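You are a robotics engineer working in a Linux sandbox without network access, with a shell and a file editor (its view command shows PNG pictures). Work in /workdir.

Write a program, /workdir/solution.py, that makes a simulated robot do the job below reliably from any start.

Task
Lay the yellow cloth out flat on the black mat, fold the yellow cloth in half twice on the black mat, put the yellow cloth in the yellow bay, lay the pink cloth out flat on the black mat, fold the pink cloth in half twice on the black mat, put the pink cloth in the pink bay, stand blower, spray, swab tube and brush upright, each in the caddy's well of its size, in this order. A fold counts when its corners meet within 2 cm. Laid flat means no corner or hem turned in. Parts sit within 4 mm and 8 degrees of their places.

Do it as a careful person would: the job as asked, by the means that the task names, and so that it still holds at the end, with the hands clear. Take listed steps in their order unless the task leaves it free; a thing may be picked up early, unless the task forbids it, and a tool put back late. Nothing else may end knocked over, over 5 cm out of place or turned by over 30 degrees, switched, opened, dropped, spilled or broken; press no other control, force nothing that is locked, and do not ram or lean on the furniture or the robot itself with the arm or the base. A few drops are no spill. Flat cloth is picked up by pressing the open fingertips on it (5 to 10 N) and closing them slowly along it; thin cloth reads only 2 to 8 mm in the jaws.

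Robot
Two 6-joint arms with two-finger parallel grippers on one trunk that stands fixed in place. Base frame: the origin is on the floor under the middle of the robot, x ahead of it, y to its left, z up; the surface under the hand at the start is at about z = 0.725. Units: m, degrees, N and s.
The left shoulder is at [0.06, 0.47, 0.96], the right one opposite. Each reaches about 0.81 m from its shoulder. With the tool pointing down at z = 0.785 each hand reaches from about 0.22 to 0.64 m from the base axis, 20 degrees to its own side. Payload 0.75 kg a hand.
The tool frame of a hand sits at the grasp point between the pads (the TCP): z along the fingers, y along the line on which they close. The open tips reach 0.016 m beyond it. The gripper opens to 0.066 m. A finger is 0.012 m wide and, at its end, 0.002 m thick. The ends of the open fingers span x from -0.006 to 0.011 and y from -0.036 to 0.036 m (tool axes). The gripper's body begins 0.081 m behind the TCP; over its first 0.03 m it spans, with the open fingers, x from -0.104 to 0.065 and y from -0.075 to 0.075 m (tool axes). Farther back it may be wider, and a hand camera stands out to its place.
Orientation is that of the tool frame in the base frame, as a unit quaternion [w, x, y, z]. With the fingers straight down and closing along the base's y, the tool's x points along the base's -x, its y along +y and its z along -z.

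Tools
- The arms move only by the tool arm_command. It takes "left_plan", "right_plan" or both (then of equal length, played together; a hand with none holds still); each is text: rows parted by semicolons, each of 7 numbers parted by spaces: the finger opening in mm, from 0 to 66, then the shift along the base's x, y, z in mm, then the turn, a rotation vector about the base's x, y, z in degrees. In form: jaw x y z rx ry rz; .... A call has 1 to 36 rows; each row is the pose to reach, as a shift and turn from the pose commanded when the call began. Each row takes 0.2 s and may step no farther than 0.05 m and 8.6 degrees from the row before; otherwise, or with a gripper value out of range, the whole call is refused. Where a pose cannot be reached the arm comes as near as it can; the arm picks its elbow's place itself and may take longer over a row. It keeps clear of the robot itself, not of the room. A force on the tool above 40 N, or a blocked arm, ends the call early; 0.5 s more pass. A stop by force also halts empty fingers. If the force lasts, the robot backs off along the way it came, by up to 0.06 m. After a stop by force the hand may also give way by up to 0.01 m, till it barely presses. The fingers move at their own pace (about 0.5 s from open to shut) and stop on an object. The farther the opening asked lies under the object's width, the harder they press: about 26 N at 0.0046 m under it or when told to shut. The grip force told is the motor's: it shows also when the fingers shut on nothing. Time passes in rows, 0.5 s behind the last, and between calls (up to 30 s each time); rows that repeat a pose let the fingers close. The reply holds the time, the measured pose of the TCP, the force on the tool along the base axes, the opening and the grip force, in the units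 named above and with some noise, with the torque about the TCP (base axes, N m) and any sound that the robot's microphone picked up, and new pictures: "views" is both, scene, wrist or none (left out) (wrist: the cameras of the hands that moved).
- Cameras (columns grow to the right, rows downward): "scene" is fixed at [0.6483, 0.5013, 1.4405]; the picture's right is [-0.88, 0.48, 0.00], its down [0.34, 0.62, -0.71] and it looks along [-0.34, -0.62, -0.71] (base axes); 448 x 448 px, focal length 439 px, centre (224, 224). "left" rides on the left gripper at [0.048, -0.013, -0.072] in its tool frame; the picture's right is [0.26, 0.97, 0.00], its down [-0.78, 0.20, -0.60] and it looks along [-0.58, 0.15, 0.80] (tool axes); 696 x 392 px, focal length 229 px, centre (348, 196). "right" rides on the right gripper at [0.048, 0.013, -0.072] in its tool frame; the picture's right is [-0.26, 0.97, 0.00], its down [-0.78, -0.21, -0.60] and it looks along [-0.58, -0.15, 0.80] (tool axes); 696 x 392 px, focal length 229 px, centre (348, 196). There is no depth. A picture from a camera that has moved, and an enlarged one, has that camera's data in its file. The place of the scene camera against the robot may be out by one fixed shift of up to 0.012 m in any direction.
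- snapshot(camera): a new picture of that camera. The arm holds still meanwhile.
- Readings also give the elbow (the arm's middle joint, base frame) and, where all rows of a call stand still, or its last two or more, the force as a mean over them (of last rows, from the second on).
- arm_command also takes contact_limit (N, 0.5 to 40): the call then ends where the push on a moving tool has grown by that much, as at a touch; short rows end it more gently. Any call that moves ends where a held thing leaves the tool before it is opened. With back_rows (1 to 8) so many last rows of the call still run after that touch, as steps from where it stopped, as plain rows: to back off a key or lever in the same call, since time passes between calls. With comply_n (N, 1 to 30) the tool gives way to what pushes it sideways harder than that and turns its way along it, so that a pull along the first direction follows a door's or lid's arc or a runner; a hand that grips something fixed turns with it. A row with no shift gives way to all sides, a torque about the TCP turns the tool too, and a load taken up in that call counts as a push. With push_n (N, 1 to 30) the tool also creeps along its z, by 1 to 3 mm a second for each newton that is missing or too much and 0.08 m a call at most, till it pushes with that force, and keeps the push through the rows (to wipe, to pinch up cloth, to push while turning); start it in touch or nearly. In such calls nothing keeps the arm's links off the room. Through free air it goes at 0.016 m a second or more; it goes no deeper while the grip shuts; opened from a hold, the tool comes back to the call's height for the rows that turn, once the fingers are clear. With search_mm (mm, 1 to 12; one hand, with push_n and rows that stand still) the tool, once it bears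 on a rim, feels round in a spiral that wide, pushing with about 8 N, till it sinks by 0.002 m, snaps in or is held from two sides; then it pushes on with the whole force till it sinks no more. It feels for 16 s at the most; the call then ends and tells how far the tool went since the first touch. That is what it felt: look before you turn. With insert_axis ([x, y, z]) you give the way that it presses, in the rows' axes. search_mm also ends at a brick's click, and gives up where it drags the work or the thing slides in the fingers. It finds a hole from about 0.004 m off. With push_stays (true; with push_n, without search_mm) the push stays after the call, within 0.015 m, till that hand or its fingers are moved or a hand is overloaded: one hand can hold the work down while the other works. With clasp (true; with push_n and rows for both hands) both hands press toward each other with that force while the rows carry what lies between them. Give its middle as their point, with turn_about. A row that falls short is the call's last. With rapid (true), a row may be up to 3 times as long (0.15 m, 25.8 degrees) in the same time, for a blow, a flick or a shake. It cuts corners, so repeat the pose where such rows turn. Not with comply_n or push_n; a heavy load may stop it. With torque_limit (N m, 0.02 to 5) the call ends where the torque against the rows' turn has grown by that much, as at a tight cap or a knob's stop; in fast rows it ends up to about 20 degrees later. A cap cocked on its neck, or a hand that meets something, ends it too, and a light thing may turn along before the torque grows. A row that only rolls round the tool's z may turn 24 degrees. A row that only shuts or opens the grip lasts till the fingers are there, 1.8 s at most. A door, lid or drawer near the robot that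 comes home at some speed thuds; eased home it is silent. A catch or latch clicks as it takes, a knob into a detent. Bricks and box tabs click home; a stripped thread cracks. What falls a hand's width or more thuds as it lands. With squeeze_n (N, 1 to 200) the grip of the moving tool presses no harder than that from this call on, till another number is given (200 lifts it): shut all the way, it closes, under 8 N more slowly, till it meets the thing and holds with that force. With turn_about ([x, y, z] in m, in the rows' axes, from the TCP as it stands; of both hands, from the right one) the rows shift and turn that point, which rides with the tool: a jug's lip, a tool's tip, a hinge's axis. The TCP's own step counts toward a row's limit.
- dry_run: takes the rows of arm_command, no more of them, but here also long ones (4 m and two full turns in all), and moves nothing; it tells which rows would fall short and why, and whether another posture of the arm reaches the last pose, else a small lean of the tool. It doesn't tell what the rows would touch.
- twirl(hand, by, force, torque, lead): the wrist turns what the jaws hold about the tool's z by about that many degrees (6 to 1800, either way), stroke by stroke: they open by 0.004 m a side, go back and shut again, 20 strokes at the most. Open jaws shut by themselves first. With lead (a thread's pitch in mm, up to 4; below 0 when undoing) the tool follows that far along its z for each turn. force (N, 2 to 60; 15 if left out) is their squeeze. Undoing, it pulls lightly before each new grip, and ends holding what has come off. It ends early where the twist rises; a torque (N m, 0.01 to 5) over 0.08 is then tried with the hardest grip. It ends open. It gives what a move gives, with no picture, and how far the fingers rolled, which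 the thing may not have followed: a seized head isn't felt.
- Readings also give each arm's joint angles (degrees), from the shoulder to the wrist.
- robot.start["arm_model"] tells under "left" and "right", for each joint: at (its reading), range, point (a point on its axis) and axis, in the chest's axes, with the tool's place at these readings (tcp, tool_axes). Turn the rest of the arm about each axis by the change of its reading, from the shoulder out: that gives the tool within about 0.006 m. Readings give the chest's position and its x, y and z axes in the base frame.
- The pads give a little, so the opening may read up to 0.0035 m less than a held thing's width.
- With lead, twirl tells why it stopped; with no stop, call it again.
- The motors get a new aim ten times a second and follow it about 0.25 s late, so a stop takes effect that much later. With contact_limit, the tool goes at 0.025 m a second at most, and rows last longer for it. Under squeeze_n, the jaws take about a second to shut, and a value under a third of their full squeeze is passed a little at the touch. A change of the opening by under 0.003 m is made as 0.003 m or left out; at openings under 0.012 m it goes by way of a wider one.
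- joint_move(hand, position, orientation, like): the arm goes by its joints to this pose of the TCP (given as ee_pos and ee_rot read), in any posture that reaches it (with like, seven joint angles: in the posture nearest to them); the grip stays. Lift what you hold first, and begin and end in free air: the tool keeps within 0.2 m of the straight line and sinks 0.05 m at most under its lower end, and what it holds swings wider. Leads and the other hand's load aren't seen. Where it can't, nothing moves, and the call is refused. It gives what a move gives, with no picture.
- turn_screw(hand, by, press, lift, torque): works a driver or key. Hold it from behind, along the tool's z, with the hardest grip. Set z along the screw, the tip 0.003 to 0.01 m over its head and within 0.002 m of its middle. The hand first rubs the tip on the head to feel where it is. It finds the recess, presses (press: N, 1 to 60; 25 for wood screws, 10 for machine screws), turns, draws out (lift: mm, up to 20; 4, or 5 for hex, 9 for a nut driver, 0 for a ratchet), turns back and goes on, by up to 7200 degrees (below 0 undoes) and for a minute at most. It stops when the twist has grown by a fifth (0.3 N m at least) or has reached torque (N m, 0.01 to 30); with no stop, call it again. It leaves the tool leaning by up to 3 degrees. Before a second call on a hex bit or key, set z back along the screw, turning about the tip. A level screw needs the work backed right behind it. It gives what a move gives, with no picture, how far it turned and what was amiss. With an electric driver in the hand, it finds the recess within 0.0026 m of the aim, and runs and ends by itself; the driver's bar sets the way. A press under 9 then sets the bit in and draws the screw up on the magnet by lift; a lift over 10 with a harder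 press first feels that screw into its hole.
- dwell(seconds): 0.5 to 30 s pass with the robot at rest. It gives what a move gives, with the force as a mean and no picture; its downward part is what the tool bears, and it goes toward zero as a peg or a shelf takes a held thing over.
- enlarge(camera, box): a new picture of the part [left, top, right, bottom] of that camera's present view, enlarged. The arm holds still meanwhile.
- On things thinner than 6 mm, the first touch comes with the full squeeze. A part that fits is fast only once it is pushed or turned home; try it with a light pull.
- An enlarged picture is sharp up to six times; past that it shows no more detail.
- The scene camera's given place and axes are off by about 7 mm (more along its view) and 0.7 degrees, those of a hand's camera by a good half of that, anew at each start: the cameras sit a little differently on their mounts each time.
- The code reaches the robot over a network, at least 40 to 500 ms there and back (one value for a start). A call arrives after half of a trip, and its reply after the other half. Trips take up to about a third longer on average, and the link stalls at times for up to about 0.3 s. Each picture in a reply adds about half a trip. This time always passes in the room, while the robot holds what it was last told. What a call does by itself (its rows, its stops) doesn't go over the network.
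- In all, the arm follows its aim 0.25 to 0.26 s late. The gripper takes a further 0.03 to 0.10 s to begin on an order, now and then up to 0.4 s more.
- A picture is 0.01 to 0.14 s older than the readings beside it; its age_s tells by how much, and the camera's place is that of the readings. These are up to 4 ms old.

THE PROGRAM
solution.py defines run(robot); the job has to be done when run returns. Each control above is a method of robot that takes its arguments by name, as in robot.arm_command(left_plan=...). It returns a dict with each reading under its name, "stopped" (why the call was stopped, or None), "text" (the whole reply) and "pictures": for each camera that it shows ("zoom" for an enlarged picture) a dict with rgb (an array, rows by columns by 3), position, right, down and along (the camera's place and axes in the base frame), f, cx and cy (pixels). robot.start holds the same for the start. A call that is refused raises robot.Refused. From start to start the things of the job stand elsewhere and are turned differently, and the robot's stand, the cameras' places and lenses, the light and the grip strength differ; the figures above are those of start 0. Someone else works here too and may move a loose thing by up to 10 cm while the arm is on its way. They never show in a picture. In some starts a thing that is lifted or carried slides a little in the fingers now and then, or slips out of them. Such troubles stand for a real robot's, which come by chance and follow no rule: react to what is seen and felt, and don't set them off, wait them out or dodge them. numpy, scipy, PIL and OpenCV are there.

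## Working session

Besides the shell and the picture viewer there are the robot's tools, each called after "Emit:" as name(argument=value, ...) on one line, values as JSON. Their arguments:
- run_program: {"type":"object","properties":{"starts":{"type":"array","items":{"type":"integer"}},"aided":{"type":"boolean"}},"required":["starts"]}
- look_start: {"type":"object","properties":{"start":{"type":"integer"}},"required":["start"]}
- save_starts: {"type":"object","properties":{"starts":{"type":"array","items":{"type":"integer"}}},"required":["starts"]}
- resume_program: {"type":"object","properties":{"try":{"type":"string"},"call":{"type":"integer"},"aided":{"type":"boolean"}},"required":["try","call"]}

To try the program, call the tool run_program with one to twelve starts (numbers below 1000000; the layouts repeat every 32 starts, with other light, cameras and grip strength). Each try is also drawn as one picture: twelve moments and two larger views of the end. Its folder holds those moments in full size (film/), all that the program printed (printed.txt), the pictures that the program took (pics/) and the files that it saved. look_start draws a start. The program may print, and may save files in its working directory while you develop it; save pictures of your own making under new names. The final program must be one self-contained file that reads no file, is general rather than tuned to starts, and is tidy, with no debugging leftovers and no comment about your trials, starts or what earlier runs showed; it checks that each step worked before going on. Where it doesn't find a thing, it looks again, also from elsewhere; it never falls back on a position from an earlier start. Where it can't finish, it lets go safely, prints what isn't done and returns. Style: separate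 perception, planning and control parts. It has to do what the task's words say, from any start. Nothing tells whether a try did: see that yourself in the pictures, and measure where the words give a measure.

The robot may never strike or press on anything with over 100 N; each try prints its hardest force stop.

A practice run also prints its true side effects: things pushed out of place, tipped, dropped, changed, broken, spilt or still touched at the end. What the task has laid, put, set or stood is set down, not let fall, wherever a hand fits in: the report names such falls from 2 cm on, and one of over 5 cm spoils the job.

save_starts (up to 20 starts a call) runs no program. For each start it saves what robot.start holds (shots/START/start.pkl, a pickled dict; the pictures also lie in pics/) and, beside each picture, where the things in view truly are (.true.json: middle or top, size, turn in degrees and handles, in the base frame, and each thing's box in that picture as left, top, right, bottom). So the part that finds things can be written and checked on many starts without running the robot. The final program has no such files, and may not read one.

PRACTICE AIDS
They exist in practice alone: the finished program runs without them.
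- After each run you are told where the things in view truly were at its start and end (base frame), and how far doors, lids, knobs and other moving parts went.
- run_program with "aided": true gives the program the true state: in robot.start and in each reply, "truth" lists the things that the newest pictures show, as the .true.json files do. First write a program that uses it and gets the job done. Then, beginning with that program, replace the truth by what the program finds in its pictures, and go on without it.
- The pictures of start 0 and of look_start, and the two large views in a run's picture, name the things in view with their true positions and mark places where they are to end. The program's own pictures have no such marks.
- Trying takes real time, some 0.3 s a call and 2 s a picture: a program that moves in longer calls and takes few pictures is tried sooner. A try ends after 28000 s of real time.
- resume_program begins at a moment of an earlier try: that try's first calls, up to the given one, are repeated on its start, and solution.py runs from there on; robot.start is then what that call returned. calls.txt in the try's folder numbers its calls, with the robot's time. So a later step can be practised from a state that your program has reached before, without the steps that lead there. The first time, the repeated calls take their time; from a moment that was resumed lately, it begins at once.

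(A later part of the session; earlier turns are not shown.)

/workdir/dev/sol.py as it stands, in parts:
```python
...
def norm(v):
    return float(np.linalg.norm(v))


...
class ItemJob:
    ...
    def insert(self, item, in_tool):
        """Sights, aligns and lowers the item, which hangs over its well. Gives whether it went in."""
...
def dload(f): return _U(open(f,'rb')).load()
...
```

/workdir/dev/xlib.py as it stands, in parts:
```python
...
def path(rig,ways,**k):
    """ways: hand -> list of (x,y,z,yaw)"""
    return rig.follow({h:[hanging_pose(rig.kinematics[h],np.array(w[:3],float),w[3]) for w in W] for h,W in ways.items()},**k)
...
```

```bash
cd /workdir; cat src/d_control.py; cat src/f_run.py src/e_job.py
```

```text
# --------------------------------------------------------------------------------------
# Control: the arms and the cameras
# --------------------------------------------------------------------------------------
ROW_TIME = 0.2
JOINT_LAG = np.radians([0.12, 0.6, 0.3, 0.0, 0.0, 0.0])
TRIM_LIMIT = np.array([0.025] * 3 + [0.06] * 3)
STIFFNESS = 1400.0


class Unfinished(Exception):
    """A step of the job cannot be done."""


class Rig:
    """Moves the hands to calibrated poses. It keeps track of the commanded pose, since the
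    robot's rows count from there, and trims away what the soft joints lag behind it."""

    def __init__(self, robot):
        self.robot, self.reading = robot, robot.start
        chest = np.array(robot.start["chest position"])
        self.kinematics = {hand: Kinematics(robot.start["arm_model"][hand], chest) for hand in HANDS}
        self.calibration = Calibration(self.kinematics, robot.start)
        self.commanded = {hand: read_pose(self.reading, hand) for hand in HANDS}
        self.aim = {hand: self.pose(hand) for hand in HANDS}
        self.trim = {hand: np.zeros(6) for hand in HANDS}
        self.leaning = {hand: np.zeros(6) for hand in HANDS}
        self.adrift = set()
        self.samples = {hand: View(robot.start["pictures"][hand], hand, self.calibration, robot.start) for hand in HANDS}
        self.jaw = {hand: min(1000 * self.reading[hand + "_width"], FULL_OPEN) for hand in HANDS}

    def pose(self, hand):
        """Where the tool truly is."""
        return self.calibration.correction(hand, joint_angles(self.reading, hand)) @ read_pose(self.reading, hand)

    def width(self, hand):
        return self.reading[hand + "_width"]

    def force(self, hand):
        return np.array(self.reading.get(hand + "_mean force", self.reading[hand + "_ft_force"]))

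    def joints_for(self, hand, pose):
        return self.kinematics[hand].inverse(self.calibration.as_read(hand, pose))[0]

    def command_for(self, hand, pose):
        """The command that leads the pose by what the joints' friction will hold back."""
        arm, read = self.kinematics[hand], self.calibration.as_read(hand, pose)
        q = arm.inverse(read)[0]
        ahead = arm.forward(q + JOINT_LAG * self.leaning[hand]) @ arm.forward(q).inverse() @ read
        return Pose(ahead.p + self.trim[hand][:3], turn(self.trim[hand][3:]) @ ahead.R)

    def lean_into(self, hand, before, after):
        """Notes which way each joint last moves on the way between two poses."""
        share = max(0.0, 1 - 0.015 / max(norm(after.p - before.p), 0.002 * before.angle_to(after), 1e-6))
        change = self.joints_for(hand, after) - self.joints_for(hand, before.toward(after, share))
        self.leaning[hand] = np.clip(self.leaning[hand] + change / np.radians(0.2), -1, 1)

    def play(self, rows, **options):
        """Sends rows of (commanded pose, opening) for each hand. Gives why it stopped, if it did."""
        count = len(next(iter(rows.values())))
        for first in range(0, count, 36):
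            plans = {}
            for hand, part in rows.items():
                origin = self.commanded[hand]
                numbers = [(jaw, *(1000 * (pose.p - origin.p)), *np.degrees(turn_vector(pose.R @ origin.R.T)))
                           for pose, jaw in part[first:first + 36]]
                plans[hand + "_plan"] = "; ".join(" ".join(f"{v:.3f}" for v in row) for row in numbers)
            self.reading = self.robot.arm_command(**plans, **options)
            short = re.search(r"out of reach\D*(\d+)", self.reading["text"])
            last = first + int(short.group(1)) if short else min(first + 36, count)
            for hand, part in rows.items():
                self.commanded[hand], self.jaw[hand] = part[last - 1]
            if self.reading["stopped"] or short:
                dbg("STOP", self.reading["stopped"], self.reading["text"][:200].split("\ntime")[0])  #dbg
                for hand in rows:
                    self.aim[hand], self.trim[hand] = self.pose(hand), np.zeros(6)
                    if self.reading["stopped"] or hand + " hand out of reach" in self.reading["text"]:
                        self.commanded[hand] = read_pose(self.reading, hand)
                self.adrift |= set(rows) if short else set()
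                return self.reading["stopped"] or "out of reach"
        return None

    def follow(self, paths, speed=0.2, jaws=None, pause=0, **options):
        """Takes the hands together through their lists of poses, at `speed` at the most."""
        paths = {hand: path if isinstance(path, list) else [path] for hand, path in paths.items()}
        jaws = {**self.jaw, **(jaws or {})}
        marks, lengths = {hand: [self.commanded[hand]] for hand in paths}, [0.0]
        for goals in zip(*paths.values()):
            for hand, goal in zip(paths, goals):
                self.lean_into(hand, self.aim[hand], goal)
                self.aim[hand] = goal
            goals = {hand: self.command_for(hand, self.aim[hand]) for hand in paths}
            lengths.append(lengths[-1] + 1e-6 + max(
                max(norm(goal.p - marks[hand][-1].p) / min(speed * ROW_TIME, 0.048), marks[hand][-1].angle_to(goal) / 8.2)
                for hand, goal in goals.items()))
            for hand, goal in goals.items():
                marks[hand].append(goal)
        count = int(np.ceil(lengths[-1]))
        shares = np.interp(np.linspace(0, lengths[-1], count + 1)[1:], lengths, np.arange(len(lengths)))
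        legs = np.minimum(shares.astype(int), len(lengths) - 2)
        rows = {hand: [(poses[leg].toward(poses[leg + 1], share - leg), jaws[hand]) for leg, share in zip(legs, shares)]
                + [(poses[-1], jaws[hand])] * pause for hand, poses in marks.items()}
        return self.play(rows, **options)

    def recover(self, hand):
        """Gives a hand that fell short of a row, or whose wrist has flipped over, a known
        command again, in the posture that the plans assume."""
        if hand not in self.adrift and joint_angles(self.reading, hand)[4] > 0:
            return
        dbg("RECOVER", hand)  #dbg
        self.follow({hand: self.pose(hand).shifted(max(0.0, 0.87 - self.pose(hand).tip[2]) * UP)})
        like = np.insert(np.degrees(self.kinematics[hand].inverse(REST[hand])[0]), 2, 0.0)
        x, y, z, w = Rotation.from_matrix(REST[hand].R).as_quat()
        self.reading = self.robot.joint_move(hand=hand, position=REST[hand].p.tolist(), orientation=[w, x, y, z], like=like.tolist())
        self.commanded[hand], self.aim[hand], self.trim[hand] = read_pose(self.reading, hand), self.pose(hand), np.zeros(6)
        self.adrift.discard(hand)

    def travel(self, goals, over=0.84, **options):
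        """Takes empty hands to their goals: up to the height `over`, across by the joints,
        so that no wrist runs into its end, and down."""
        paths = {}
        for hand, goal in goals.items():
            self.recover(hand)
            start, end = (pose.shifted(max(0.0, over - pose.tip[2]) * UP) for pose in (self.aim[hand], goal))
            paths[hand] = joint_path(self.kinematics[hand], start, end) + [goal]
        for stage in in_turns(paths):
            stop = self.follow(stage, speed=0.24, **options)
            if stop:
                return stop
        return None

    def miss(self, hand):
        """Shift and turn from where the tool is to where it was aimed."""
        pose, aim = self.pose(hand), self.aim[hand]
        return np.concatenate([aim.p - pose.p, turn_vector(aim.R @ pose.R.T)])

    def settle(self, hands, within=0.0015, tries=4, axes=(1, 1, 1)):
        """Trims the command till the tools rest at their aims. Gives whether they do."""
        weights = np.array([*axes, 1, 1, 1], float)
        for _ in range(tries):
            off = [hand for hand in hands if norm(self.miss(hand)[:3] * axes) > within
                   or norm(self.miss(hand)[3:]) > np.radians(1.5)]
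            if not off:
                return True
            for hand in off:
                miss = weights * self.miss(hand)
                self.lean_into(hand, self.aim[hand].shifted(-miss[:3]), self.aim[hand])
                self.trim[hand] = np.clip(self.trim[hand] + 0.6 * miss, -TRIM_LIMIT, TRIM_LIMIT)
            if self.follow({hand: self.aim[hand] for hand in off}, pause=1):
                return False
        return all(norm(self.miss(hand)[:3] * axes) <= within for hand in hands)

    def grip(self, jaws, rows=1, **options):
        """Changes the openings evenly over so many rows; the hands hold still."""
        return self.play({hand: [(self.commanded[hand], self.jaw[hand] + (jaw - self.jaw[hand]) * (k + 1) / rows)
                                 for k in range(rows)] for hand, jaw in jaws.items()}, **options)

    def press(self, forces, deepest=0.014):
        """Lowers the hands, which are just over the surface, till each bears on it with its force."""
        sunk = {hand: 0.0 for hand in forces}
        for _ in range(5):
            steps = {hand: np.clip((force - self.force(hand)[2]) / STIFFNESS, -0.004, deepest - sunk[hand])
                     for hand, force in forces.items()}
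            steps = {hand: step for hand, step in steps.items() if abs(step) > 0.001}
            if not steps:
                break
            for hand, step in steps.items():
                sunk[hand] += step
                self.aim[hand] = self.aim[hand].shifted(-step * UP)
            self.play({hand: [(self.commanded[hand].shifted(-step * UP), self.jaw[hand])] * 3 for hand, step in steps.items()})

    def shift(self, shifts, **options):
        return self.follow({hand: self.aim[hand].shifted(shift) for hand, shift in shifts.items()}, **options)

    def rest(self, *hands):
        self.travel({hand: REST[hand] for hand in hands}, over=0.87)

    def approach(self, grasps):
        """Brings the open fingertips just over their places. Gives whether they got there."""
        staging = {hand: grasp.pose.shifted(0.06 * UP) for hand, grasp in grasps.items()}
        if len(grasps) == 2:
            apart = room_to_turn(staging)
            staging = {hand: within_reach(self.kinematics[hand], pose.shifted(apart[hand])) for hand, pose in staging.items()}
        idle = {hand: REST[hand] for hand in HANDS if hand not in grasps}
        if self.travel({**staging, **idle}, over=0.81, jaws={hand: grasp.opening for hand, grasp in grasps.items()}):
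            return False
        if self.follow({hand: [grasp.pose.shifted(height * UP) for height in (0.04, 0.022)] for hand, grasp in grasps.items()},
                       speed=0.1, pause=1):
            return False
        self.settle(grasps, 0.002, 3)
        return True

    def touch(self, grasps):
        """Presses the fingertips on their places. Gives whether they got there."""
        if not self.approach(grasps) or self.follow({h: g.pose.shifted(0.002 * UP) for h, g in grasps.items()}, speed=0.05, pause=2):
            return False
        self.press({hand: grasp.force for hand, grasp in grasps.items()})
        state(self, grasps, "pressed")  #dbg
        return True

    def stroke(self, grasps, opening, shares):
        """Slides the fingertips along the surface to another opening, by these shares of the way."""
        stop = self.play({hand: [(self.commanded[hand].shifted(share * grasp.drift), grasp.opening + share * (opening - grasp.opening))
                                 for share in shares] for hand, grasp in grasps.items()})
        if not stop:
            self.aim.update({hand: self.aim[hand].shifted(grasp.drift) for hand, grasp in grasps.items()})
        return stop

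    def slide(self, grasps):
        """Runs the fingertips along the surface till they have truly gone their way."""
        starts, ways = {hand: self.pose(hand).tip for hand in grasps}, {hand: grasp.slide for hand, grasp in grasps.items()}
        for _ in range(2):
            if max(norm(way) for way in ways.values()) < 0.004:
                break
            self.play({hand: [(self.commanded[hand].shifted(share * way), self.jaw[hand]) for share in (0.25, 0.5, 0.75, 1.0, 1.0)]
                       for hand, way in ways.items()})
            ways = {hand: grasp.slide - (self.pose(hand).tip - starts[hand]) @ unit(grasp.slide) * unit(grasp.slide)
                    for hand, grasp in grasps.items()}
            dbg("slide rest", {hand: mm(norm(way)) for hand, way in ways.items()})  #dbg
        self.aim.update({hand: self.aim[hand].shifted(grasp.slide) for hand, grasp in grasps.items()})

    def put_back(self, grasps):
        """Undoes a grasp: comes down to where the fingers shut, opens them and draws them out."""
        self.follow({hand: grasp.shut.shifted(0.004 * UP) for hand, grasp in grasps.items()}, speed=0.06, pause=1)
        self.grip({hand: 16.0 for hand in grasps})
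        self.shift({hand: -1.5 * grasp.slide for hand, grasp in grasps.items()}, speed=0.06)
        self.withdraw(grasps)

    def take(self, grasps):
        """Presses the open fingertips on cloth and shuts them slowly. Gives the hands that hold it."""
        if not self.touch(grasps):
            return []
        self.slide(grasps)
        if self.stroke(grasps, 0.0, (0.18, 0.36, 0.54, 0.7, 1.0, 1.0)):
            self.grip({hand: 0.0 for hand in grasps})
        dbg("closing error", {h: (mm(self.pose(h).tip - g.shut.tip), mm(g.drift)) for h, g in grasps.items()})  #dbg
        state(self, grasps, "shut")  #dbg
        return self.holding(grasps)

    def holding(self, hands):
        return [hand for hand in hands if self.width(hand) > 0.0008]

    def pursue(self, paths, **options):
        """Follows paths with cloth in the hands, also when it stirs in the fingers."""
        for _ in range(3):
            stop = self.follow(paths, **options)
            if not stop or "left" not in stop.replace("left hand", ""):
                break
            hand, path = next(iter(paths.items()))
            passed = np.argmin([norm(pose.p - self.aim[hand].p) for pose in path])
            paths = {hand: path[min(passed + 1, len(path) - 1):] for hand, path in paths.items()}
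        return stop

    def let_go(self, hands, opening=36.0):
        """Opens the hands and takes them up and apart."""
        self.grip({hand: max(opening, self.jaw[hand]) for hand in hands})
        self.withdraw(hands)

    def withdraw(self, hands):
        poses = {hand: self.aim[hand].shifted(0.06 * UP) for hand in hands}
        apart = room_to_turn(poses) if len(poses) == 2 else {hand: np.zeros(3) for hand in hands}
        self.follow({hand: [within_reach(self.kinematics[hand], pose.shifted(share * apart[hand])) for share in (0, 1)]
                     for hand, pose in poses.items()}, speed=0.15)

    def look(self, camera, box=None):
        """A new view of a camera, or of the part `box` of its picture, enlarged."""
        if box is None:
            picture = self.robot.snapshot(camera=camera)["pictures"][camera]
        else:
            picture = self.robot.enlarge(camera=camera, box=[int(v) for v in box])["pictures"]["zoom"]
        return View(picture, camera, self.calibration, self.reading)

    def face(self, hand, centre, cover, heights):
        """Has a hand's camera look down on a square of the table, with the other hand out of the way."""
        steps = np.linspace(-cover, cover, 7)
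        points = np.array([at_height(centre + np.array(offset), MAT_Z) for offset in itertools.product(steps, steps)])
        pose = viewing_pose(self.kinematics[hand], self.samples[hand], points, heights)
        self.travel({**REST, hand: pose}, over=0.87, jaws={hand: FULL_OPEN}, pause=2)

    def survey(self, hand, centre, cover, margin, heights=(0.48, 0.42, 0.36, 0.30)):
        """An enlarged view of a square of the table, and a plan of it with a margin."""
        self.face(hand, centre, cover, heights)
        grid = Grid(centre - cover - margin, centre + cover + margin, 0.001)
        return self.look_at(hand, grid.points(MAT_Z)[::10, ::10].reshape(-1, 3)), grid

    def look_at(self, hand, points):
        """An enlarged view of the part of a hand's picture that shows these points."""
        sample = self.samples[hand]
        pixels = sample.project(points, self.pose(hand) @ self.calibration.camera_in_tool(hand))[0]
        size = np.array(sample.rgb.shape[1::-1])
        low = np.clip(pixels.min(axis=0), 0, size - 40)
        return self.look(hand, [*low, *np.clip(pixels.max(axis=0), low + 40, size)])


# --------------------------------------------------------------------------------------
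# The job: all of it
# --------------------------------------------------------------------------------------
def clear_hands(rig):
    """Opens the hands and takes them up to their places of rest."""
    rig.grip({hand: FULL_OPEN for hand in HANDS}, rows=3)
    rig.rest(*HANDS)


def run(robot):
    rig = Rig(robot)
    items = ItemJob(rig)
    steps = [("find the mat and the caddy", lambda: calibrate(rig))]
    steps += [(f"fold and stow the {colour} cloth", lambda colour=colour: ClothJob(rig, colour).do()) for colour in BAY_CENTRES]
    steps += [(f"stand the {item.name} in its well", lambda item=item: items.stand(item)) for item in ITEMS]
    try:
        while steps:
            steps[0][1]()
            steps.pop(0)
    except (Unfinished, robot.Refused) as trouble:
        print(f"Stopped: {trouble}. Not done: " + "; ".join(name for name, _ in steps))
    clear_hands(rig)


# --------------------------------------------------------------------------------------
# The job: finding one's bearings
# --------------------------------------------------------------------------------------
LEAST_CONTRAST = {"mat": 0.13, "caddy": 0.065}


def rough_places(views):
    """Places of the mat and the caddy, from as many of the views as it takes, or None."""
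    found = {}
    for view in views:
        for thing, least in LEAST_CONTRAST.items():
            contrast, place = search_place(view, thing)
            dbg(thing, contrast, place)  #dbg
            if contrast > found.get(thing, (least,))[0]:
                found[thing] = (contrast, place)
        if len(found) == 2:
            return {thing: place for thing, (_, place) in found.items()}
    return None


def views_of_table(rig):
    """A view of the scene camera, then views of the right hand's from one place after another."""
    yield rig.look("scene")
    for spot in [(0.55, -0.25), (0.42, -0.2), (0.5, -0.05), (0.45, -0.4), (0.3, -0.25)]:
        pose = within_reach(rig.kinematics["right"], Pose(at_height(spot, 1.06), tool_axes(10, 15)))
        rig.follow({"right": pose}, jaws={"right": 0}, pause=1)
        yield rig.look("right")


def tour(rig, hand, target):
    """Views of a place from many poses of a hand."""
    views = []
    for pose in calibration_poses(rig.kinematics[hand], target):
        rig.follow({hand: pose}, jaws={hand: 0}, pause=1)
        views.append(rig.look(hand))
    rig.follow({hand: REST[hand]})
    return views


def calibrate(rig):
    """Fits both arms' errors and the places of mat and caddy to pictures from many poses."""
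    rig.follow(REST, pause=1)
    places = rough_places(views_of_table(rig))
    for attempt in range(3):
        if places is None:
            break
        views = {hand: tour(rig, hand, (1 - share) * places["mat"][:2] + share * places["caddy"][:2])
                 for hand, share in (("right", 0.35), ("left", -0.15))}
        if fit_calibration(rig.calibration, views, places["mat"]):
            rig.aim.update({hand: rig.pose(hand) for hand in HANDS})
            return
        rig.calibration.forget()
        places = rough_places(itertools.islice(views_of_table(rig), 1 + 2 * attempt, None))
    raise Unfinished("the mat and the caddy were not both found")
```

```bash
cd /workdir; cat src/b_perception2.py; cat dev/dbg.py; cat dev/xl3.py dev/x34.py dev/ed.py
```

```text
# --------------------------------------------------------------------------------------
# Perception: the cloths
# --------------------------------------------------------------------------------------
@dataclass
class Corner:
    """A convex point of a silhouette, with the directions in which its two edges leave it."""

    point: np.ndarray
    ahead: np.ndarray
    behind: np.ndarray
    crookedness: float
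    index: int

    @property
    def inward(self):
        return unit(self.ahead + self.behind)

    @property
    def angle(self):
        return float(np.degrees(np.arccos(np.clip(self.ahead @ self.behind, -1, 1))))


def fit_line(points):
    """Middle, direction (from the first point to the last) and scatter of points on a line."""
    middle = points.mean(axis=0)
    _, spread, axes = np.linalg.svd(points - middle, full_matrices=False)
    return middle, axes[0] * np.sign(axes[0] @ (points[-1] - points[0])), spread[1] / np.sqrt(len(points))


def crossing(a, along_a, b, along_b):
    return a + along_a * np.linalg.lstsq(np.stack([along_a, -along_b], axis=1), b - a, rcond=None)[0][0]


class Silhouette:
    """The shape of a cloth seen from above. Its rim runs anticlockwise, a point each mm."""

    def __init__(self, grid, mask, known):
        self.grid, self.mask = grid, mask
        cells = max(cv2.findContours(mask.astype(np.uint8), cv2.RETR_EXTERNAL, cv2.CHAIN_APPROX_NONE)[0], key=len)[:, 0, ::-1]
        unknown = cv2.dilate(np.pad(~known, 1, constant_values=True).astype(np.uint8), np.ones((7, 7), np.uint8))[1:-1, 1:-1]
        self.hidden = float(unknown[cells[:, 0], cells[:, 1]].sum() * grid.step)
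        rim = ndimage.gaussian_filter1d(grid.places(cells), 1.5, axis=0, mode="wrap")
        if np.sum(rim[:, 0] * np.roll(rim[:, 1], -1) - rim[:, 1] * np.roll(rim[:, 0], -1)) < 0:
            rim = rim[::-1]
        run = np.concatenate([[0], np.cumsum(np.linalg.norm(np.diff(rim, axis=0), axis=1))])
        self.rim = np.stack([np.interp(np.arange(0, run[-1], 0.001), run, rim[:, k]) for k in (0, 1)], axis=1)
        self.area = float(mask.sum() * grid.step ** 2)
        self.centre = grid.places(np.argwhere(mask).mean(axis=0))
        self.corners = self.find_corners()

    def stretch(self, first, last):
        """The rim's points from one index to another, in that order."""
        return self.rim[np.arange(first, last, 1 if last > first else -1) % len(self.rim)]

    def find_corners(self, arm=22):
        ahead, behind = np.roll(self.rim, -arm, axis=0) - self.rim, self.rim - np.roll(self.rim, arm, axis=0)
        bend = np.arctan2(behind[:, 0] * ahead[:, 1] - behind[:, 1] * ahead[:, 0], (behind * ahead).sum(axis=1))
        peaks = (bend == ndimage.maximum_filter1d(bend, 2 * arm + 1, mode="wrap")) & (bend > np.radians(24))
        corners = []
        for index in np.flatnonzero(peaks):
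            (a, ahead, off_a), (b, behind, off_b) = (fit_line(self.stretch(index + 5 * way, index + 40 * way)) for way in (1, -1))
            point = crossing(a, ahead, b, behind)
            blunt = norm(point - self.rim[index])
            corners.append(Corner(point if blunt < 0.005 else self.rim[index], ahead, behind,
                                  max(off_a, off_b, 0.2 * blunt), int(index)))
        return corners

    def inward(self, index, arm=25):
        """The direction into the cloth at a point of the rim."""
        return left_of(unit(self.rim[(index + arm) % len(self.rim)] - self.rim[index - arm]))

    def covers(self, places):
        cells = np.moveaxis(self.grid.cells(places), -1, 0)
        return ndimage.map_coordinates(self.mask.astype(np.uint8), cells.reshape(2, -1), order=0).reshape(cells.shape[1:]) > 0

    def section(self, place, along, reach):
        """From where to where the cloth lies on a line through `place`, within `reach` of it."""
        steps = np.arange(-reach, reach, 0.001)
        runs, count = ndimage.label(self.covers(place + steps[:, None] * along))
        if not count:
            return 0.0, 0.0
        run = steps[runs == runs[np.where(runs > 0, np.abs(steps), np.inf).argmin()]]
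        return float(run[0]), float(run[-1])

    def extent(self, along):
        return float((self.rim @ along).min()), float((self.rim @ along).max())


def over_caddy(caddy, places, margin):
    """Whether places lie within a margin round the caddy, whose frame is given."""
    local = (np.asarray(places)[..., :2] - caddy.p[:2]) @ caddy.R[:2, :2]
    return np.all((local > CADDY_BOX[0] - margin) & (local < CADDY_BOX[1] + margin), axis=-1)


def largest_patch(mask):
    mask = ndimage.binary_fill_holes(cv2.morphologyEx(mask.astype(np.uint8), cv2.MORPH_OPEN, np.ones((3, 3), np.uint8)))
    patches, count = ndimage.label(mask)
    return patches == 1 + np.bincount(patches.ravel(), minlength=2)[1:].argmax()


def cloth_silhouette(view, colour, grid, z=CLOTH_Z, barred=False):
    """The largest patch of the colour outside the barred cells, or None."""
    strength, known = grid.sample(view, colour_strength(view.rgb, colour), z)
    allowed = known & ~np.asarray(barred)
    core = largest_patch((strength > 0.12) & allowed)
    if core.sum() * grid.step ** 2 < 0.003:
        return None
    distance = ndimage.distance_transform_edt(~core) * grid.step
    around = np.median(np.clip(strength[(distance > 0.005) & (distance < 0.015)], -0.12, 0.05))
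    mask = (strength > (np.median(strength[core]) + around) / 2) & allowed & (distance < 0.02)
    return Silhouette(grid, largest_patch(mask), known)


def bare_stretch(view, colour, edge, inward):
    """How far inward from a place a view shows the mat bare of cloth, up to 4 cm."""
    runs = np.arange(0.0, 0.04, 0.001)
    pixels = view.project(np.array([at_height(edge + run * inward, MAT_Z) for run in runs]))[0]
    covered = ndimage.map_coordinates(colour_strength(view.rgb, colour), pixels.T[::-1], order=1, mode="nearest") > 0.15
    return float(runs[np.convolve(covered, np.ones(3), "same") > 2].min(initial=0.04))


class Quad:
    """The four straight sides that fit a silhouette best. The corners run near right, far
    right, far left, near left; side k leads from corner k to the next."""

    def __init__(self, shape):
        self.shape = shape
        box = cv2.boxPoints(cv2.minAreaRect((1000 * shape.rim).astype(np.float32))).astype(float) / 1000
        box = box[np.argsort([wrap(heading(corner - box.mean(axis=0))) for corner in box])]
        sides = [self.fit_side(start, end) for start, end in zip(box, np.roll(box, -1, axis=0))]
        self.corners = np.array([crossing(*sides[k - 1], *sides[k]) for k in range(4)])
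        self.centre = self.corners.mean(axis=0)
        self.sides = np.roll(self.corners, -1, axis=0) - self.corners
        self.lengths = np.linalg.norm(self.sides, axis=1)
        depth = np.min([(shape.rim - corner) @ left_of(unit(side)) for corner, side in zip(self.corners, self.sides)], axis=0)
        from_corners = np.linalg.norm(shape.rim - self.corners[:, None], axis=2)
        self.dent, self.bulge = float(depth[from_corners.min(axis=0) > 0.03].max(initial=0.0)), float(-depth.min())
        self.blunts = from_corners.min(axis=1)
        self.blunt = float(self.blunts.max())
        self.skew = abs(norm(self.corners[2] - self.corners[0]) - norm(self.corners[3] - self.corners[1]))

    def fit_side(self, start, end):
        along = unit(end - start)
        run, depth = (self.shape.rim - start) @ along, (self.shape.rim - start) @ left_of(along)
        near = (run > 0.015) & (run < norm(end - start) - 0.015) & (depth < 0.035)
        if near.sum() < 10:
            return start, along
        line = np.array([0.0, np.median(depth[near])])
        for _ in range(8):
            line = np.polyfit(run[near], depth[near], 1, w=1 / np.hypot(0.002, depth[near] - np.polyval(line, run[near])))
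        return start + line[1] * left_of(along), unit(along + line[0] * left_of(along))

    def middle_of(self, side):
        return self.corners[side] + self.sides[side] / 2

    def rim_at(self, side, onward=0.0):
        """The point of the true rim by the middle of a side, or so far on from it."""
        inside = self.middle_of(side) + onward * unit(self.sides[side]) + 0.02 * self.inward(side)
        return inside + self.shape.section(inside, self.inward(side), 0.04)[0] * self.inward(side)

    def inward(self, side):
        return left_of(unit(self.sides[side]))

    def margin_on(self, frame, size):
        """How far the cloth keeps inside a rectangle of that size round a frame."""
        return float((size / 2 - np.abs((self.shape.rim - frame.p[:2]) @ frame.R[:2, :2])).min())
import pickle, time, os, traceback
np.set_printoptions(precision=4,suppress=True,linewidth=200)
_ST={'n':0,'log':[],'truth':{},'t':0,'img':0}
def dbg(*a):
    with open('dbg.txt','a') as f: print(f"[{_ST['n']} {_ST['t']:.0f}s]",*a,file=f)
def dimg(name,im):
    _ST['img']+=1
    os.makedirs('d',exist_ok=True); cv2.imwrite(f"d/{_ST['n']:03d}_{name}.png",im[...,::-1] if im.ndim==3 else im)
def dsave(name,obj):
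    os.makedirs('d',exist_ok=True); pickle.dump(obj,open(f"d/{_ST['n']:03d}_{name}.pkl",'wb'))
def _truth(r):
    T=r.get('truth')
    if isinstance(T,dict): T=T.get('things',[])
    for t in T or []: _ST['truth'][t['name']]=t
def truth(n): return _ST['truth'].get(n)
class Tap:
    def __init__(s,robot): s._r=robot; s.start=robot.start; s.Refused=robot.Refused; _truth(robot.start)
    def __getattr__(s,n):
        f=getattr(s._r,n)
        def g(**k):
            t=time.time()
            try: r=f(**k)
            except Exception as e:
                _ST['n']+=1; dbg('REFUSED',n,e); raise
            _ST['n']+=1; _ST['t']=r.get('time',_ST['t']); _truth(r)
            _ST['log'].append((_ST['n'],n,k,{a:b for a,b in r.items() if a!='pictures'},time.time()-t))
            return r
        return g
def checkpoint(obj,name=''):
    """state for resume_program"""
    rig=obj.rig if hasattr(obj,'rig') else obj
    robot=rig.robot; rig.robot=None
    os.makedirs('ck',exist_ok=True); pickle.dump((obj,_ST['n'],_ST['truth']),open(f"ck/{_ST['n']:03d}{name}.pkl",'wb')); rig.robot=robot
class _U(pickle.Unpickler):
    def find_class(s,m,n):
        if n in globals() and isinstance(globals()[n],type) and not m.startswith(('numpy','scipy','builtins')): return globals()[n]
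        return super().find_class(m,n)
def dload(f): return _U(open(f,'rb')).load()
def restore(f,robot):
    obj,_ST['n'],T=dload(f); _ST['truth'].update(T); rig=obj.rig if hasattr(obj,'rig') else obj
    rig.robot=robot
    return obj
def wrap_run(f):
    def run(robot):
        import sys,types
        m=sys.modules.get(Pose.__module__)
        if m is None or getattr(m,'Pose',None) is not Pose:
            m=types.ModuleType(Pose.__module__); m.__dict__.update(globals()); sys.modules[Pose.__module__]=m
        t=time.time()
        try: f(Tap(robot))
        except Exception:
            dbg(traceback.format_exc()); raise
        finally:
            dbg('real time %.0f cpu %.0f'%(time.time()-t,time.process_time())); pickle.dump(_ST['log'],open('log.pkl','wb'))
    return run
def mm(v): return np.round(np.array(v,float)*1000,1).tolist()
def state(rig,hs,name): dbg(name,{h:(np.round(rig.pose(h).tip*1000).astype(int).tolist(),rig.force(h).round(1).tolist(),mm(rig.width(h))) for h in hs})
def true_corners(rig,colour=None):
    t=truth((colour or _ST.get('cloth','yellow'))+' cloth'); m=truth('black mat')
    if not t or not m: return None
    c=np.array(t['own_corners']); x,y,a=rig.calibration.values['mat','place']
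    c[:,:2]=(c[:,:2]-m['top'][:2])@about_z(np.degrees(a))[:2,:2].T+[x,y]; return c
def spread_of(colour):
    t=truth(colour+' cloth')
    if t:
        c=np.array(t['own_corners']); c=c[np.argsort(c[:,2])]; dbg('REL',np.round((c-c[0])[1:]*1000).astype(int).tolist(),'max %.0f'%(1000*max(norm(a-b) for a in c for b in c)),t['centre'],t['top_z'])
def report(job,S):
    t=truth(job.colour+' cloth'); _ST['tc']=true_corners(job.rig,job.colour)
    dbg('see',job.colour,'area %.2f'%(S.area/CLOTH_SIDE**2),*(('open',t['lies_open'],'top',t['top_z']) if t else ()))
    if t and S.area<0.58*CLOTH_SIDE**2:
        c=np.array(t['own_corners']); D=sorted((norm(c[i]-c[j]),i,j) for i in range(4) for j in range(i))
        if D[5][0]<0.06: spread_of(job.colour)
        elif D[1][0]<0.05: dbg('PAIRS',[np.round((c[i]-c[j])*np.sign(c[i][2]-c[j][2])*1000).astype(int).tolist() for _,i,j in D[:2]])
    dsave('see',(S.view,S.grid,dict(_ST['truth'])))
def draw(S,view,name,marks=(),dots=()):
    g=Grid(S.centre-0.2,S.centre+0.2,0.001); im,k=g.sample(view,view.rgb,CLOTH_Z); im[~k]//=3; im=im.copy()
    P=lambda p: tuple(int(round(v)) for v in g.cells(p)[::-1])
    for c in S.corners:
        cv2.putText(im,f'{c.angle:.0f}/{c.crookedness*1000:.1f}',P(c.point-0.016*c.inward+[0.004,-0.025]),0,0.42,(0,200,255),1)
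    if _ST.get('tc') is not None:
        for i,c in enumerate(_ST['tc']): cv2.circle(im,P(c),4,(0,255,0),2)
    for a,b in marks: cv2.line(im,P(a),P(b),(255,0,0),3)
    for p in dots: cv2.circle(im,P(p),3,(255,255,255),-1)
    dimg(name,im)
def show(S,name,grasps,handles=None):
    draw(S,S.view,name,[g.fingertips for g in grasps.values()],[h.point for h in (handles or {}).values()])
    if grasps: dbg(name,{h:'yaw %.0f lean %.0f'%(wrap(g.yaw),np.degrees(np.arccos(-g.pose.R[2,2]))) for h,g in grasps.items()})
def variant():
    m=re.search(r'start(\d+)',os.getcwd()); return int(m.group(1))
def runno(): return int(os.getcwd().split('/')[-1][:3])
ITEM_NAMES={'blower':'air blower','spray':'screen spray','swab tube':'swab tube','brush':'dusting brush'}
def item_truth(item):
    t=truth(ITEM_NAMES[item.name]); c=truth('cleaning caddy')
    if not t or not c: return None
    a=c['yaw']+90; d=about_z(-a)@(np.array(t['centre'])-c['centre'])+[-item.well_x,-0.026-WELL_ROW,0]
    return 'true',mm(d[:2]),'foot',mm(t['foot_top_z'][0]),'tilt',t['tilt']
def item_error(rig,item,pose,well=None):
    t=truth(ITEM_NAMES[item.name]); c=truth('cleaning caddy')
    if not t or not c: return None
    if well is not None: return item_truth(item)
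    C=rig.calibration.place('caddy'); p=C.apply(about_z(-c['yaw']-90)@(np.array(t['centre'])-c['centre'])+[0,-0.026,0])
    return np.round(1000*(pose.p-p)[:2]).astype(int).tolist()
def outlined(view,item,pose,well=None):
    im=np.clip(view.rgb*1.4,0,255).astype(np.uint8).copy()
    if pose is not None:
        for p in view.project(pose.apply(Figure(view,item,pose).edges()[0]))[0]: cv2.circle(im,tuple(int(round(v)) for v in np.clip(p,-1e4,1e4)),1,(255,255,0),-1)
    if well is not None:
        for r in (item.bore,item.bore+WELL_RIM):
            for a in range(0,360,10): cv2.circle(im,tuple(int(round(v)) for v in view.project(at_height(well+r*direction(a),CADDY_TOP))[0]),1,(255,0,255),-1)
    return im
def offsets(job,q,name=''):
    c=true_corners(job.rig,job.colour); out=[]
    if c is None: return
    for i,p in enumerate(c):
        k=int(np.argmin(np.linalg.norm(q.corners-p[:2],axis=1))); sx=[1,-1,-1,1][k]; sy=[1,1,-1,-1][k]
        out.append((k,i,'%s%d(%3d,%3d,%2d)'%(['nr','fr','fl','nl'][k],i,1000*sx*(p[0]-q.corners[k][0]),1000*sy*(p[1]-q.corners[k][1]),1000*(p[2]-.728))))
    dbg('OFF',name,' '.join(o[2] for o in sorted(out)),np.round(q.lengths*1000).astype(int))
def peek(rig,name,hand='right',at=None):
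    v=rig.look_at(hand,(rig.pose(hand).tip if at is None else at)+np.array(list(itertools.product((-.035,.035),(-.04,.04),(0,)))))
    dsave(name,v); dimg(name,cv2.resize(np.clip(v.rgb*1.5,0,255).astype(np.uint8),(400,int(400*v.rgb.shape[0]/v.rgb.shape[1])),interpolation=cv2.INTER_AREA))
exec(open('/workdir/dev/xl2.py').read())
def sides(job,name):
    c=true_corners(job.rig); dbg(name,[int(1000*norm(c[i]-c[i-1])) for i in range(4)],truth(job.colour+' cloth')['lies_open'])
def look(job,name):
    sheet=Quad(job.find()); offsets(job,sheet,name); dbg('  blunts',mm(sheet.blunts),'dent',mm(sheet.dent),'centre',mm(sheet.centre-job.table.mat.p[:2]),'open',truth(job.colour+' cloth')['lies_open']); return sheet
def out_mat_lay(table,length,hang):
    bearing=heading(table.mat.R[:,1]); c=max(-0.018,0.415-table.mat.p[0]); x0=c-0.127
    ways=[[*table.on_mat(max(x,0.25-table.mat.p[0]),0.025),MAT_Z+z,bearing,length,0.0] for x,z in ((x0-0.05,hang+0.07),(x0-0.038,hang+0.034),(x0+0.012,hang+0.008),(x0+hang,0.016))]
    return [np.array(w) for w in ways[:-1]]+between(*ways[-2:],6)
def cycle(job,sheet,depth=None,opening=36.0,sweep=((0.03,0.002),(0.04,0.05)),gap=18.0):
    rig=job.rig; table=job.table; inward=sheet.inward(3); opts={}
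    for hand,k,s in (('left',3,2),('right',0,0)):
        p=sheet.corners[k]+0.021*sheet.inward(s); a=table.arms[hand]
        opts[hand]=pinches(a,table.surface(p+depth*inward),inward,opening) if depth else scoops(a,table.surface(p),inward)
    G=next(grasp_pairs(opts)); b=heading(-sheet.sides[3]); span=Span(table.arms,{h:G[h].yaw-b for h in HANDS})
    if len(rig.take(G))<2: dbg('MISSED'); rig.let_go(HANDS); return
    now=span_state({h:rig.pose(h) for h in HANDS}); hang=0.254-(depth or 0.013)-0.013
    up=hanging_state(table,now[4]); rig.pursue(span.paths(between(now,up,3)))
    L=job.tauten(span,up) or 0.21
    start,*lay=out_mat_lay(table,L,hang)
    rig.pursue(span.paths(between([*up[:4],L,0.0],start,3)),pause=3); rig.pursue(span.paths(lay),speed=0.15,pause=1); state(rig,HANDS,'laid')
    rig.grip({h:gap for h in HANDS}); on=np.array([*-left_of(direction(lay[-1][3])),0,0,0,0])
    rig.follow(span.paths([lay[-1]+r*on+[0,0,z,0,0,0] for r,z in sweep]),speed=0.08); rig.withdraw(HANDS)
    job.expected=table.on_mat(-0.018,0.025)
def iron(job,sheet,corners=(1,2)):
    rig=job.rig
    for k in corners:
        hand,stroke=smoothing(job.table,sheet,k)
        if rig.touch({hand:stroke}): rig.stroke({hand:stroke},64.0,[*np.linspace(0.125,1,8),1.0])
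        rig.withdraw([hand])
def run(robot):
    rig=Rig(robot); calibrate(rig); ClothJob.MOVES=14
    for colour in ('yellow','pink'):
        try: ClothJob(rig,colour).do()
        except Unfinished as e: dbg('UNFINISHED',e); break
P='/workdir/src/c_planning2.py'; C='/workdir/src/d_control.py'; J='/workdir/src/e_job2.py'; B='/workdir/src/b_perception2.py'; A='/workdir/src/a_geometry.py'
def sub(f,a,b,n=1):
    s=open(f).read(); assert s.count(a)>=1,(f,a); open(f,'w').write(s.replace(a,b,n))
def cut(f,a,b,new=''):
    s=open(f).read(); i=s.index(a); j=s.index(b,i); open(f,'w').write(s[:i]+new+s[j:])
```

```bash
cd /workdir; cat dev/t22.py; python3 dev/t22.py 057 | cut -c1-170 | head -70; diff <(cat dev/src_067/c_planning2.py) src/c_planning2.py | head -5; sed -n '/def lift_end/,/def stow/p' dev/src_067/e_job2.py; sed -n '/def put_back/,/def take/p' dev/src_067/d_control.py
```

```text
"""corners by layer through the stages"""
import sys,glob,ast; sys.path.insert(0,'/workdir/dev')
from sol import *; from sol import _ST
def f(v): return '(%3d,%3d,%2d)'%tuple(np.round(1000*np.array(v)))
for r in sys.argv[1:]:
 for d in sorted(glob.glob('/workdir/runs/'+r+'*')):
  cks=sorted(glob.glob(d+'/ck/*.pkl')); S={}
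  for ck in cks:
    n=ck.split('/')[-1]; call,name=n[:3],n[3:-4]; job,_,T=dload(ck); _ST['truth'].update(T); c=true_corners(job.rig,job.colour)
    if name=='flat':
        m=c.mean(0); k=lambda sx,sy: int(np.argmax((c-m)[:,:2]@[sx,sy])); order=[k(-1,1),k(1,1),k(1,-1),k(-1,-1)]; c=c[order]
        print(d.split('/')[-1][:3],d.split('start')[1].ljust(3),job.colour[0],'sides',[int(1000*norm(c[i]-c[i-1])) for i in (1,3,2,0)],end=' ')
    else:
        c=c[order]
        if name=='strip': print('L',f(c[1]-c[0]),'R',f(c[2]-c[3]),end=' ')
        else:
            w=max(norm((a-b)[:2]) for a in c for b in c)
            print('|',name[:3],*([f(c[i]-c[0]) for i in (1,2,3)] if w<0.05 else []),'%2.0f'%(1000*w),end='\n' if name=='bay' else ' ')
057 401 y sides [238, 241, 246, 254] L (-16,  3, 4) R (-15, 14,-10) | pac (-18,  6, 2) (-24,  5,16) ( -4,  6,10) 25 | bay (-19,  7, 2) (-26,  1,19) (  3, -6, 4) 30
057 401 p sides [254, 229, 246, 253] L ( 14,-24, 7) R (-24,-16, 7) | pac 130 | bay 121
057 402 y sides [255, 243, 252, 251] L (  4,  4, 7) R (  5,  5, 1) | pac (  1,  7, 2) ( -8, 19, 6) (-16, 16,13) 23 | bay (  1,  4, 3) ( -8, 10, 7) ( -9,  0, 6) 13
057 402 p sides [241, 252, 252, 248] L (-14, 15,-7) R (  5, 18,13) | pac (-21, 19,-5) ( -3, -2, 2) (-10,  0,15) 28 | bay (-22, 15,-7) ( -4,-14,-3) ( -4,-16, 9) 36
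057 403 y sides [252, 248, 254, 253] L (  5,-17, 3) R (-20,-12,-11) | pac 170 | bay 153
057 403 p sides [247, 257, 254, 252] L ( -5, -4,15) R (  2, -1, 9) | pac ( -2,  1, 2) (  3,  7, 2) (  1, -6,13) 13 | bay ( -2,  1, 2) (  3,  1, 3) (  3,-14,13) 16
057 404 y sides [253, 239, 251, 253] L (  5,-18, 3) R (-16,-18,-15) | pac 191 | bay 154
057 404 p sides [256, 250, 253, 252] L (  1,  0, 3) R (  3,  2,10) | pac ( -1,  2, 2) ( -2, 23, 0) ( -5, 19,13) 23 | bay (  1,  4, 2) (  3, 17, 2) (  2, 13,14) 17
057 405 y sides [254, 255, 239, 250] L (  4, -2, 2) R (  6,  6, 1) | pac (  3,  0, 4) (  0,  1, 5) (-15,  2, 6) 18 | bay (  2, -2, 4) ( -4, -6,-7) ( -8, -8,-6) 12
057 405 p sides [252, 248, 255, 253] L ( 16,  0,15) R (-19,-12,-12) | pac ( 15,  2,10) ( -8, 20, 5) ( 16,  0, 9) 31 | bay (  5,-13, 9) (-17, -4, 8) ( 14,-35, 1) 44
057 409 y sides [234, 254, 250, 254] L (  5,-18,-5) R (-28,-17, 0) | pac 199 | bay 169
057 409 p sides [256, 247, 254, 255] L ( 14, 13, 7) R (  6,  2, 1) | pac 160 | bay 139
057 410 y sides [251, 245, 249, 256] L (  1,-10, 1) R (-19, -5, 7) | pac 171 | bay 148
057 410 p sides [253, 251, 251, 254] L (  1,  2, 6) R ( 11,  7, 9) | pac 152 | bay 159
44c44,45
<     """The open fingertips press on at `pose`; the tool goes by `drift` while they shut."""
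---
>     """The open fingertips press on at `pose` and go on by `slide`; the tool goes by `drift`
>     while they shut."""
    def lift_end(self, strip, aside):
        """Scoops up the strip's right end. Gives the grasp if both layers came up, else puts it back."""
        rig, hand = self.rig, "right"
        inward = strip.inward(0)
        edge = strip.rim_at(0, aside)
        grasp = next(iter(scoops(rig.kinematics[hand], at_height(edge, MAT_Z), inward, 50.0)), None)
        grasp = next(iter(scoops(rig.kinematics[hand], at_height(edge, MAT_Z), inward, *[(50.0, 12.0, 0.0, 0.005), (62.0, 12.0, 0.0, 0.008)][(variant() + (self.colour == "pink")) % 2])), None)  #dbg
        if grasp is None:
            return None
        if not rig.take({hand: grasp}):
            rig.let_go([hand])
            return None
        lifted = held_pose(rig.kinematics[hand], rig.pose(hand).tip[:2] + 0.018 * inward, MAT_Z + 0.03, grasp.yaw, inward, 8)
        rig.pursue({hand: [lifted]}, speed=0.1, pause=1)
        view = rig.look_at(hand, [at_height(edge + offset, z) for offset in itertools.product((-0.03, 0.03), (-0.02, 0.06)) for z in (MAT_Z, lifted.tip[2])])
        bare = bare_stretch(view, self.colour, edge, inward)
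        dsave("lift2", view); dimg("lift2", cv2.resize(np.clip(view.rgb * 1.5, 0, 255).astype(np.uint8), (400, 300))); dbg("lift2 opening", grasp.opening, "bare", mm(bare), "width", mm(rig.width(hand)))  #dbg
        if bare > 0.025 and rig.holding([hand]):
            return grasp
        rig.put_back({hand: grasp})
        return None

    def fold_across(self, strip):
        """Turns the strip's right half over on to its left half."""
        rig, hand = self.rig, "right"
        for aside in (0.0, 0.013, -0.013):
            grasp = self.lift_end(strip, aside)
            if grasp:
                break
            strip = Quad(self.find(0.14))
            show(strip.shape, "again", {}); offsets(self, strip, "again")  #dbg
        else:
            return None
        along = unit(strip.middle_of(2) - strip.middle_of(0))
        end = strip.middle_of(2) - 0.014 * along - (0.005 + aside) * left_of(along)
        arc, sweep = second_fold_paths(rig.kinematics[hand], grasp, grasp.shut.tip[:2], end)
        if rig.pursue({hand: arc}, speed=0.1, pause=1):
            self.set_down([hand])
            return None
        rig.settle([hand], 0.003, 2)
        state(rig, [hand], "laid")  #dbg
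        rig.grip({hand: 18.0})
        rig.follow({hand: sweep}, speed=0.08)
        self.expected = strip.centre + 0.06 * along
        packet = Quad(self.find(0.1))
        dbg("packet", mm(packet.lengths), "dent bulge blunt skew margin", mm([packet.dent, packet.bulge, packet.blunt, packet.skew, packet.margin_on(self.table.mat, MAT_SIZE)]))  #dbg
        show(packet.shape, "packet", {}); offsets(self, packet, "packet"); checkpoint(self, "packet")  #dbg
        return packet

    def stow(self, packet):
    def put_back(self, grasps):
        """Undoes a grasp: presses on where the fingers shut, and opens them along the surface."""
        self.follow({hand: grasp.shut.shifted(0.004 * UP) for hand, grasp in grasps.items()}, speed=0.06, pause=2)
        self.press({hand: 4.0 for hand in grasps})
        for hand, grasp in grasps.items():
            self.stroke({hand: replace(grasp, opening=0.0, drift=-grasp.drift)}, grasp.opening, (0.2, 0.4, 0.6, 0.8, 1.0, 1.0))
        self.withdraw(grasps)

    def take(self, grasps):
```

```bash
cd /workdir; cat dev/crop.py; ls runs/057_start40[2345]/d | grep -E "packet|bay" | tr '\n' ' '; ls runs | tail -n 80 | tr '\n' ' '
```

```text
"""crop.py mm_per_px cols pkl... : rectified crops around the cloth"""
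import sys,glob; sys.path.insert(0,'/workdir/dev')
from sol import *
step=float(sys.argv[1]); cols=int(sys.argv[2]); ims=[]; half=float(os.environ.get('HALF',0.15))
for a in sys.argv[3:]:
  for f in sorted(glob.glob('/workdir/runs/'+a+'*.pkl')):
    z,g,T=dload(f)[:3]; best=None
    for col in ('yellow','pink'):
        S=cloth_silhouette(z,col,g)
        if S and (best is None or norm(S.centre-(g.low+g.high)/2)<norm(best.centre-(g.low+g.high)/2)): best=S; colour=col
    G=Grid(best.centre-half,best.centre+half,step/1000); im,k=G.sample(z,z.rgb,CLOTH_Z); n=int(2000*half/step)-1
    im=np.clip(im*(200/np.percentile(im.max(2)[G.sample(z,colour_strength(z.rgb,colour),CLOTH_Z)[0]>0.2],80)),0,255).astype(np.uint8)
    t=T.get(colour+' cloth')
    if t:
        c=np.array(t['own_corners']); x,y,a=z.calibration.values['mat','place']; c[:,:2]=(c[:,:2]-T['black mat']['top'][:2])@about_z(np.degrees(a))[:2,:2].T+[x,y]
        for p in c: u=G.cells(p)[::-1].round().astype(int); cv2.circle(im,tuple(map(int,u)),3,(0,255,0),1); cv2.putText(im,'%d'%round(1000*p[2]-727),tuple(map(int,u+[-14,-4])),0,0.4,(0,255,255),1)
    cv2.putText(im,f.split('_start')[1].replace('/d/',' ')[:-4]+(' %.2f'%t['lies_open'] if t else ''),(2,12),0,0.45,(0,255,255),1); ims.append(im[:n,:n])
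while len(ims)%cols: ims.append(ims[0]*0)
cv2.imwrite('/workdir/view/a.png',np.vstack([np.hstack(ims[i:i+cols]) for i in range(0,len(ims),cols)])[...,::-1])
207_packet.png 221_bay.pkl 221_bay.png 384_packet.png 398_bay.pkl 398_bay.png 191_packet.png 207_bay.pkl 207_bay.png 363_packet.png 377_bay.pkl 377_bay.png 208_packet.png 222_bay.pkl 222_bay.png 321_packet.png 335_bay.pkl 335_bay.png 264_packet.png 278_bay.pkl 278_bay.png 426_packet.png 439_bay.pkl 439_bay.png 046_start16 046_start2 046_start24 046_start31 047_start1 047_start13 047_start24 047_start31 048_start1 048_start4 048_start5 048_start6 048_start7 048_start8 049_start10 049_start11 049_start12 049_start15 049_start17 049_start9 050_start18 050_start19 050_start20 050_start21 050_start22 050_start23 050_start25 050_start26 051_start25 052_start19 053_start19 054_start19 055_start25 056_start19 057_start400 057_start401 057_start402 057_start403 057_start404 057_start405 057_start409 057_start410 058_start403 059_start403 060_start403 061_start403 062_start403 063_start403 064_start403 065_start500 065_start501 065_start502 065_start503 065_start504 065_start505 065_start506 065_start507 065_start508 065_start509 065_start510 065_start511 066_start403 067_start403 068_start403 069_start403 070_start403 071_start600 071_start601 071_start602 071_start603 071_start604 071_start605 071_start606 071_start607 071_start608 071_start609 071_start610 071_start611 072_start403 073_start600 
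```

```bash
cd /workdir; cat > dev/t31.py <<'E'
import sys,glob; sys.path.insert(0,'/workdir/dev')
from sol import *
out=[]
for d in sorted(glob.glob('/workdir/runs/057_start40[12345]')+glob.glob('/workdir/runs/065_start*')):
    for p in sorted(glob.glob(d+'/d/*_packet.png')):
        n=int(p.split('/')[-1][:3]); f=d+'/d/%03d_see.pkl'%n
        z,g,T=dload(f)[:3]
        for col in ('yellow','pink'):
            t=T.get(col+' cloth')
            if t and abs(t['centre'][1]+0.05)<0.12:
                c=np.array(t['own_corners'])
                if max(norm(a-b) for a in c for b in c)<0.05: out.append(f.replace('/workdir/runs/','')[:-4])
print(' '.join(out))
E
L=$(python3 dev/t31.py); echo $L; HALF=0.09 python3 dev/crop.py 0.5 4 $(echo $L | cut -d' ' -f1-12)
```

```text
057_start401/d/216_see 057_start402/d/207_see 057_start402/d/384_see 057_start403/d/363_see 057_start404/d/321_see 057_start405/d/264_see 057_start405/d/426_see 065_start501/d/185_see 065_start502/d/231_see 065_start507/d/406_see 065_start507/d/706_see 065_start508/d/394_see 065_start509/d/416_see
```

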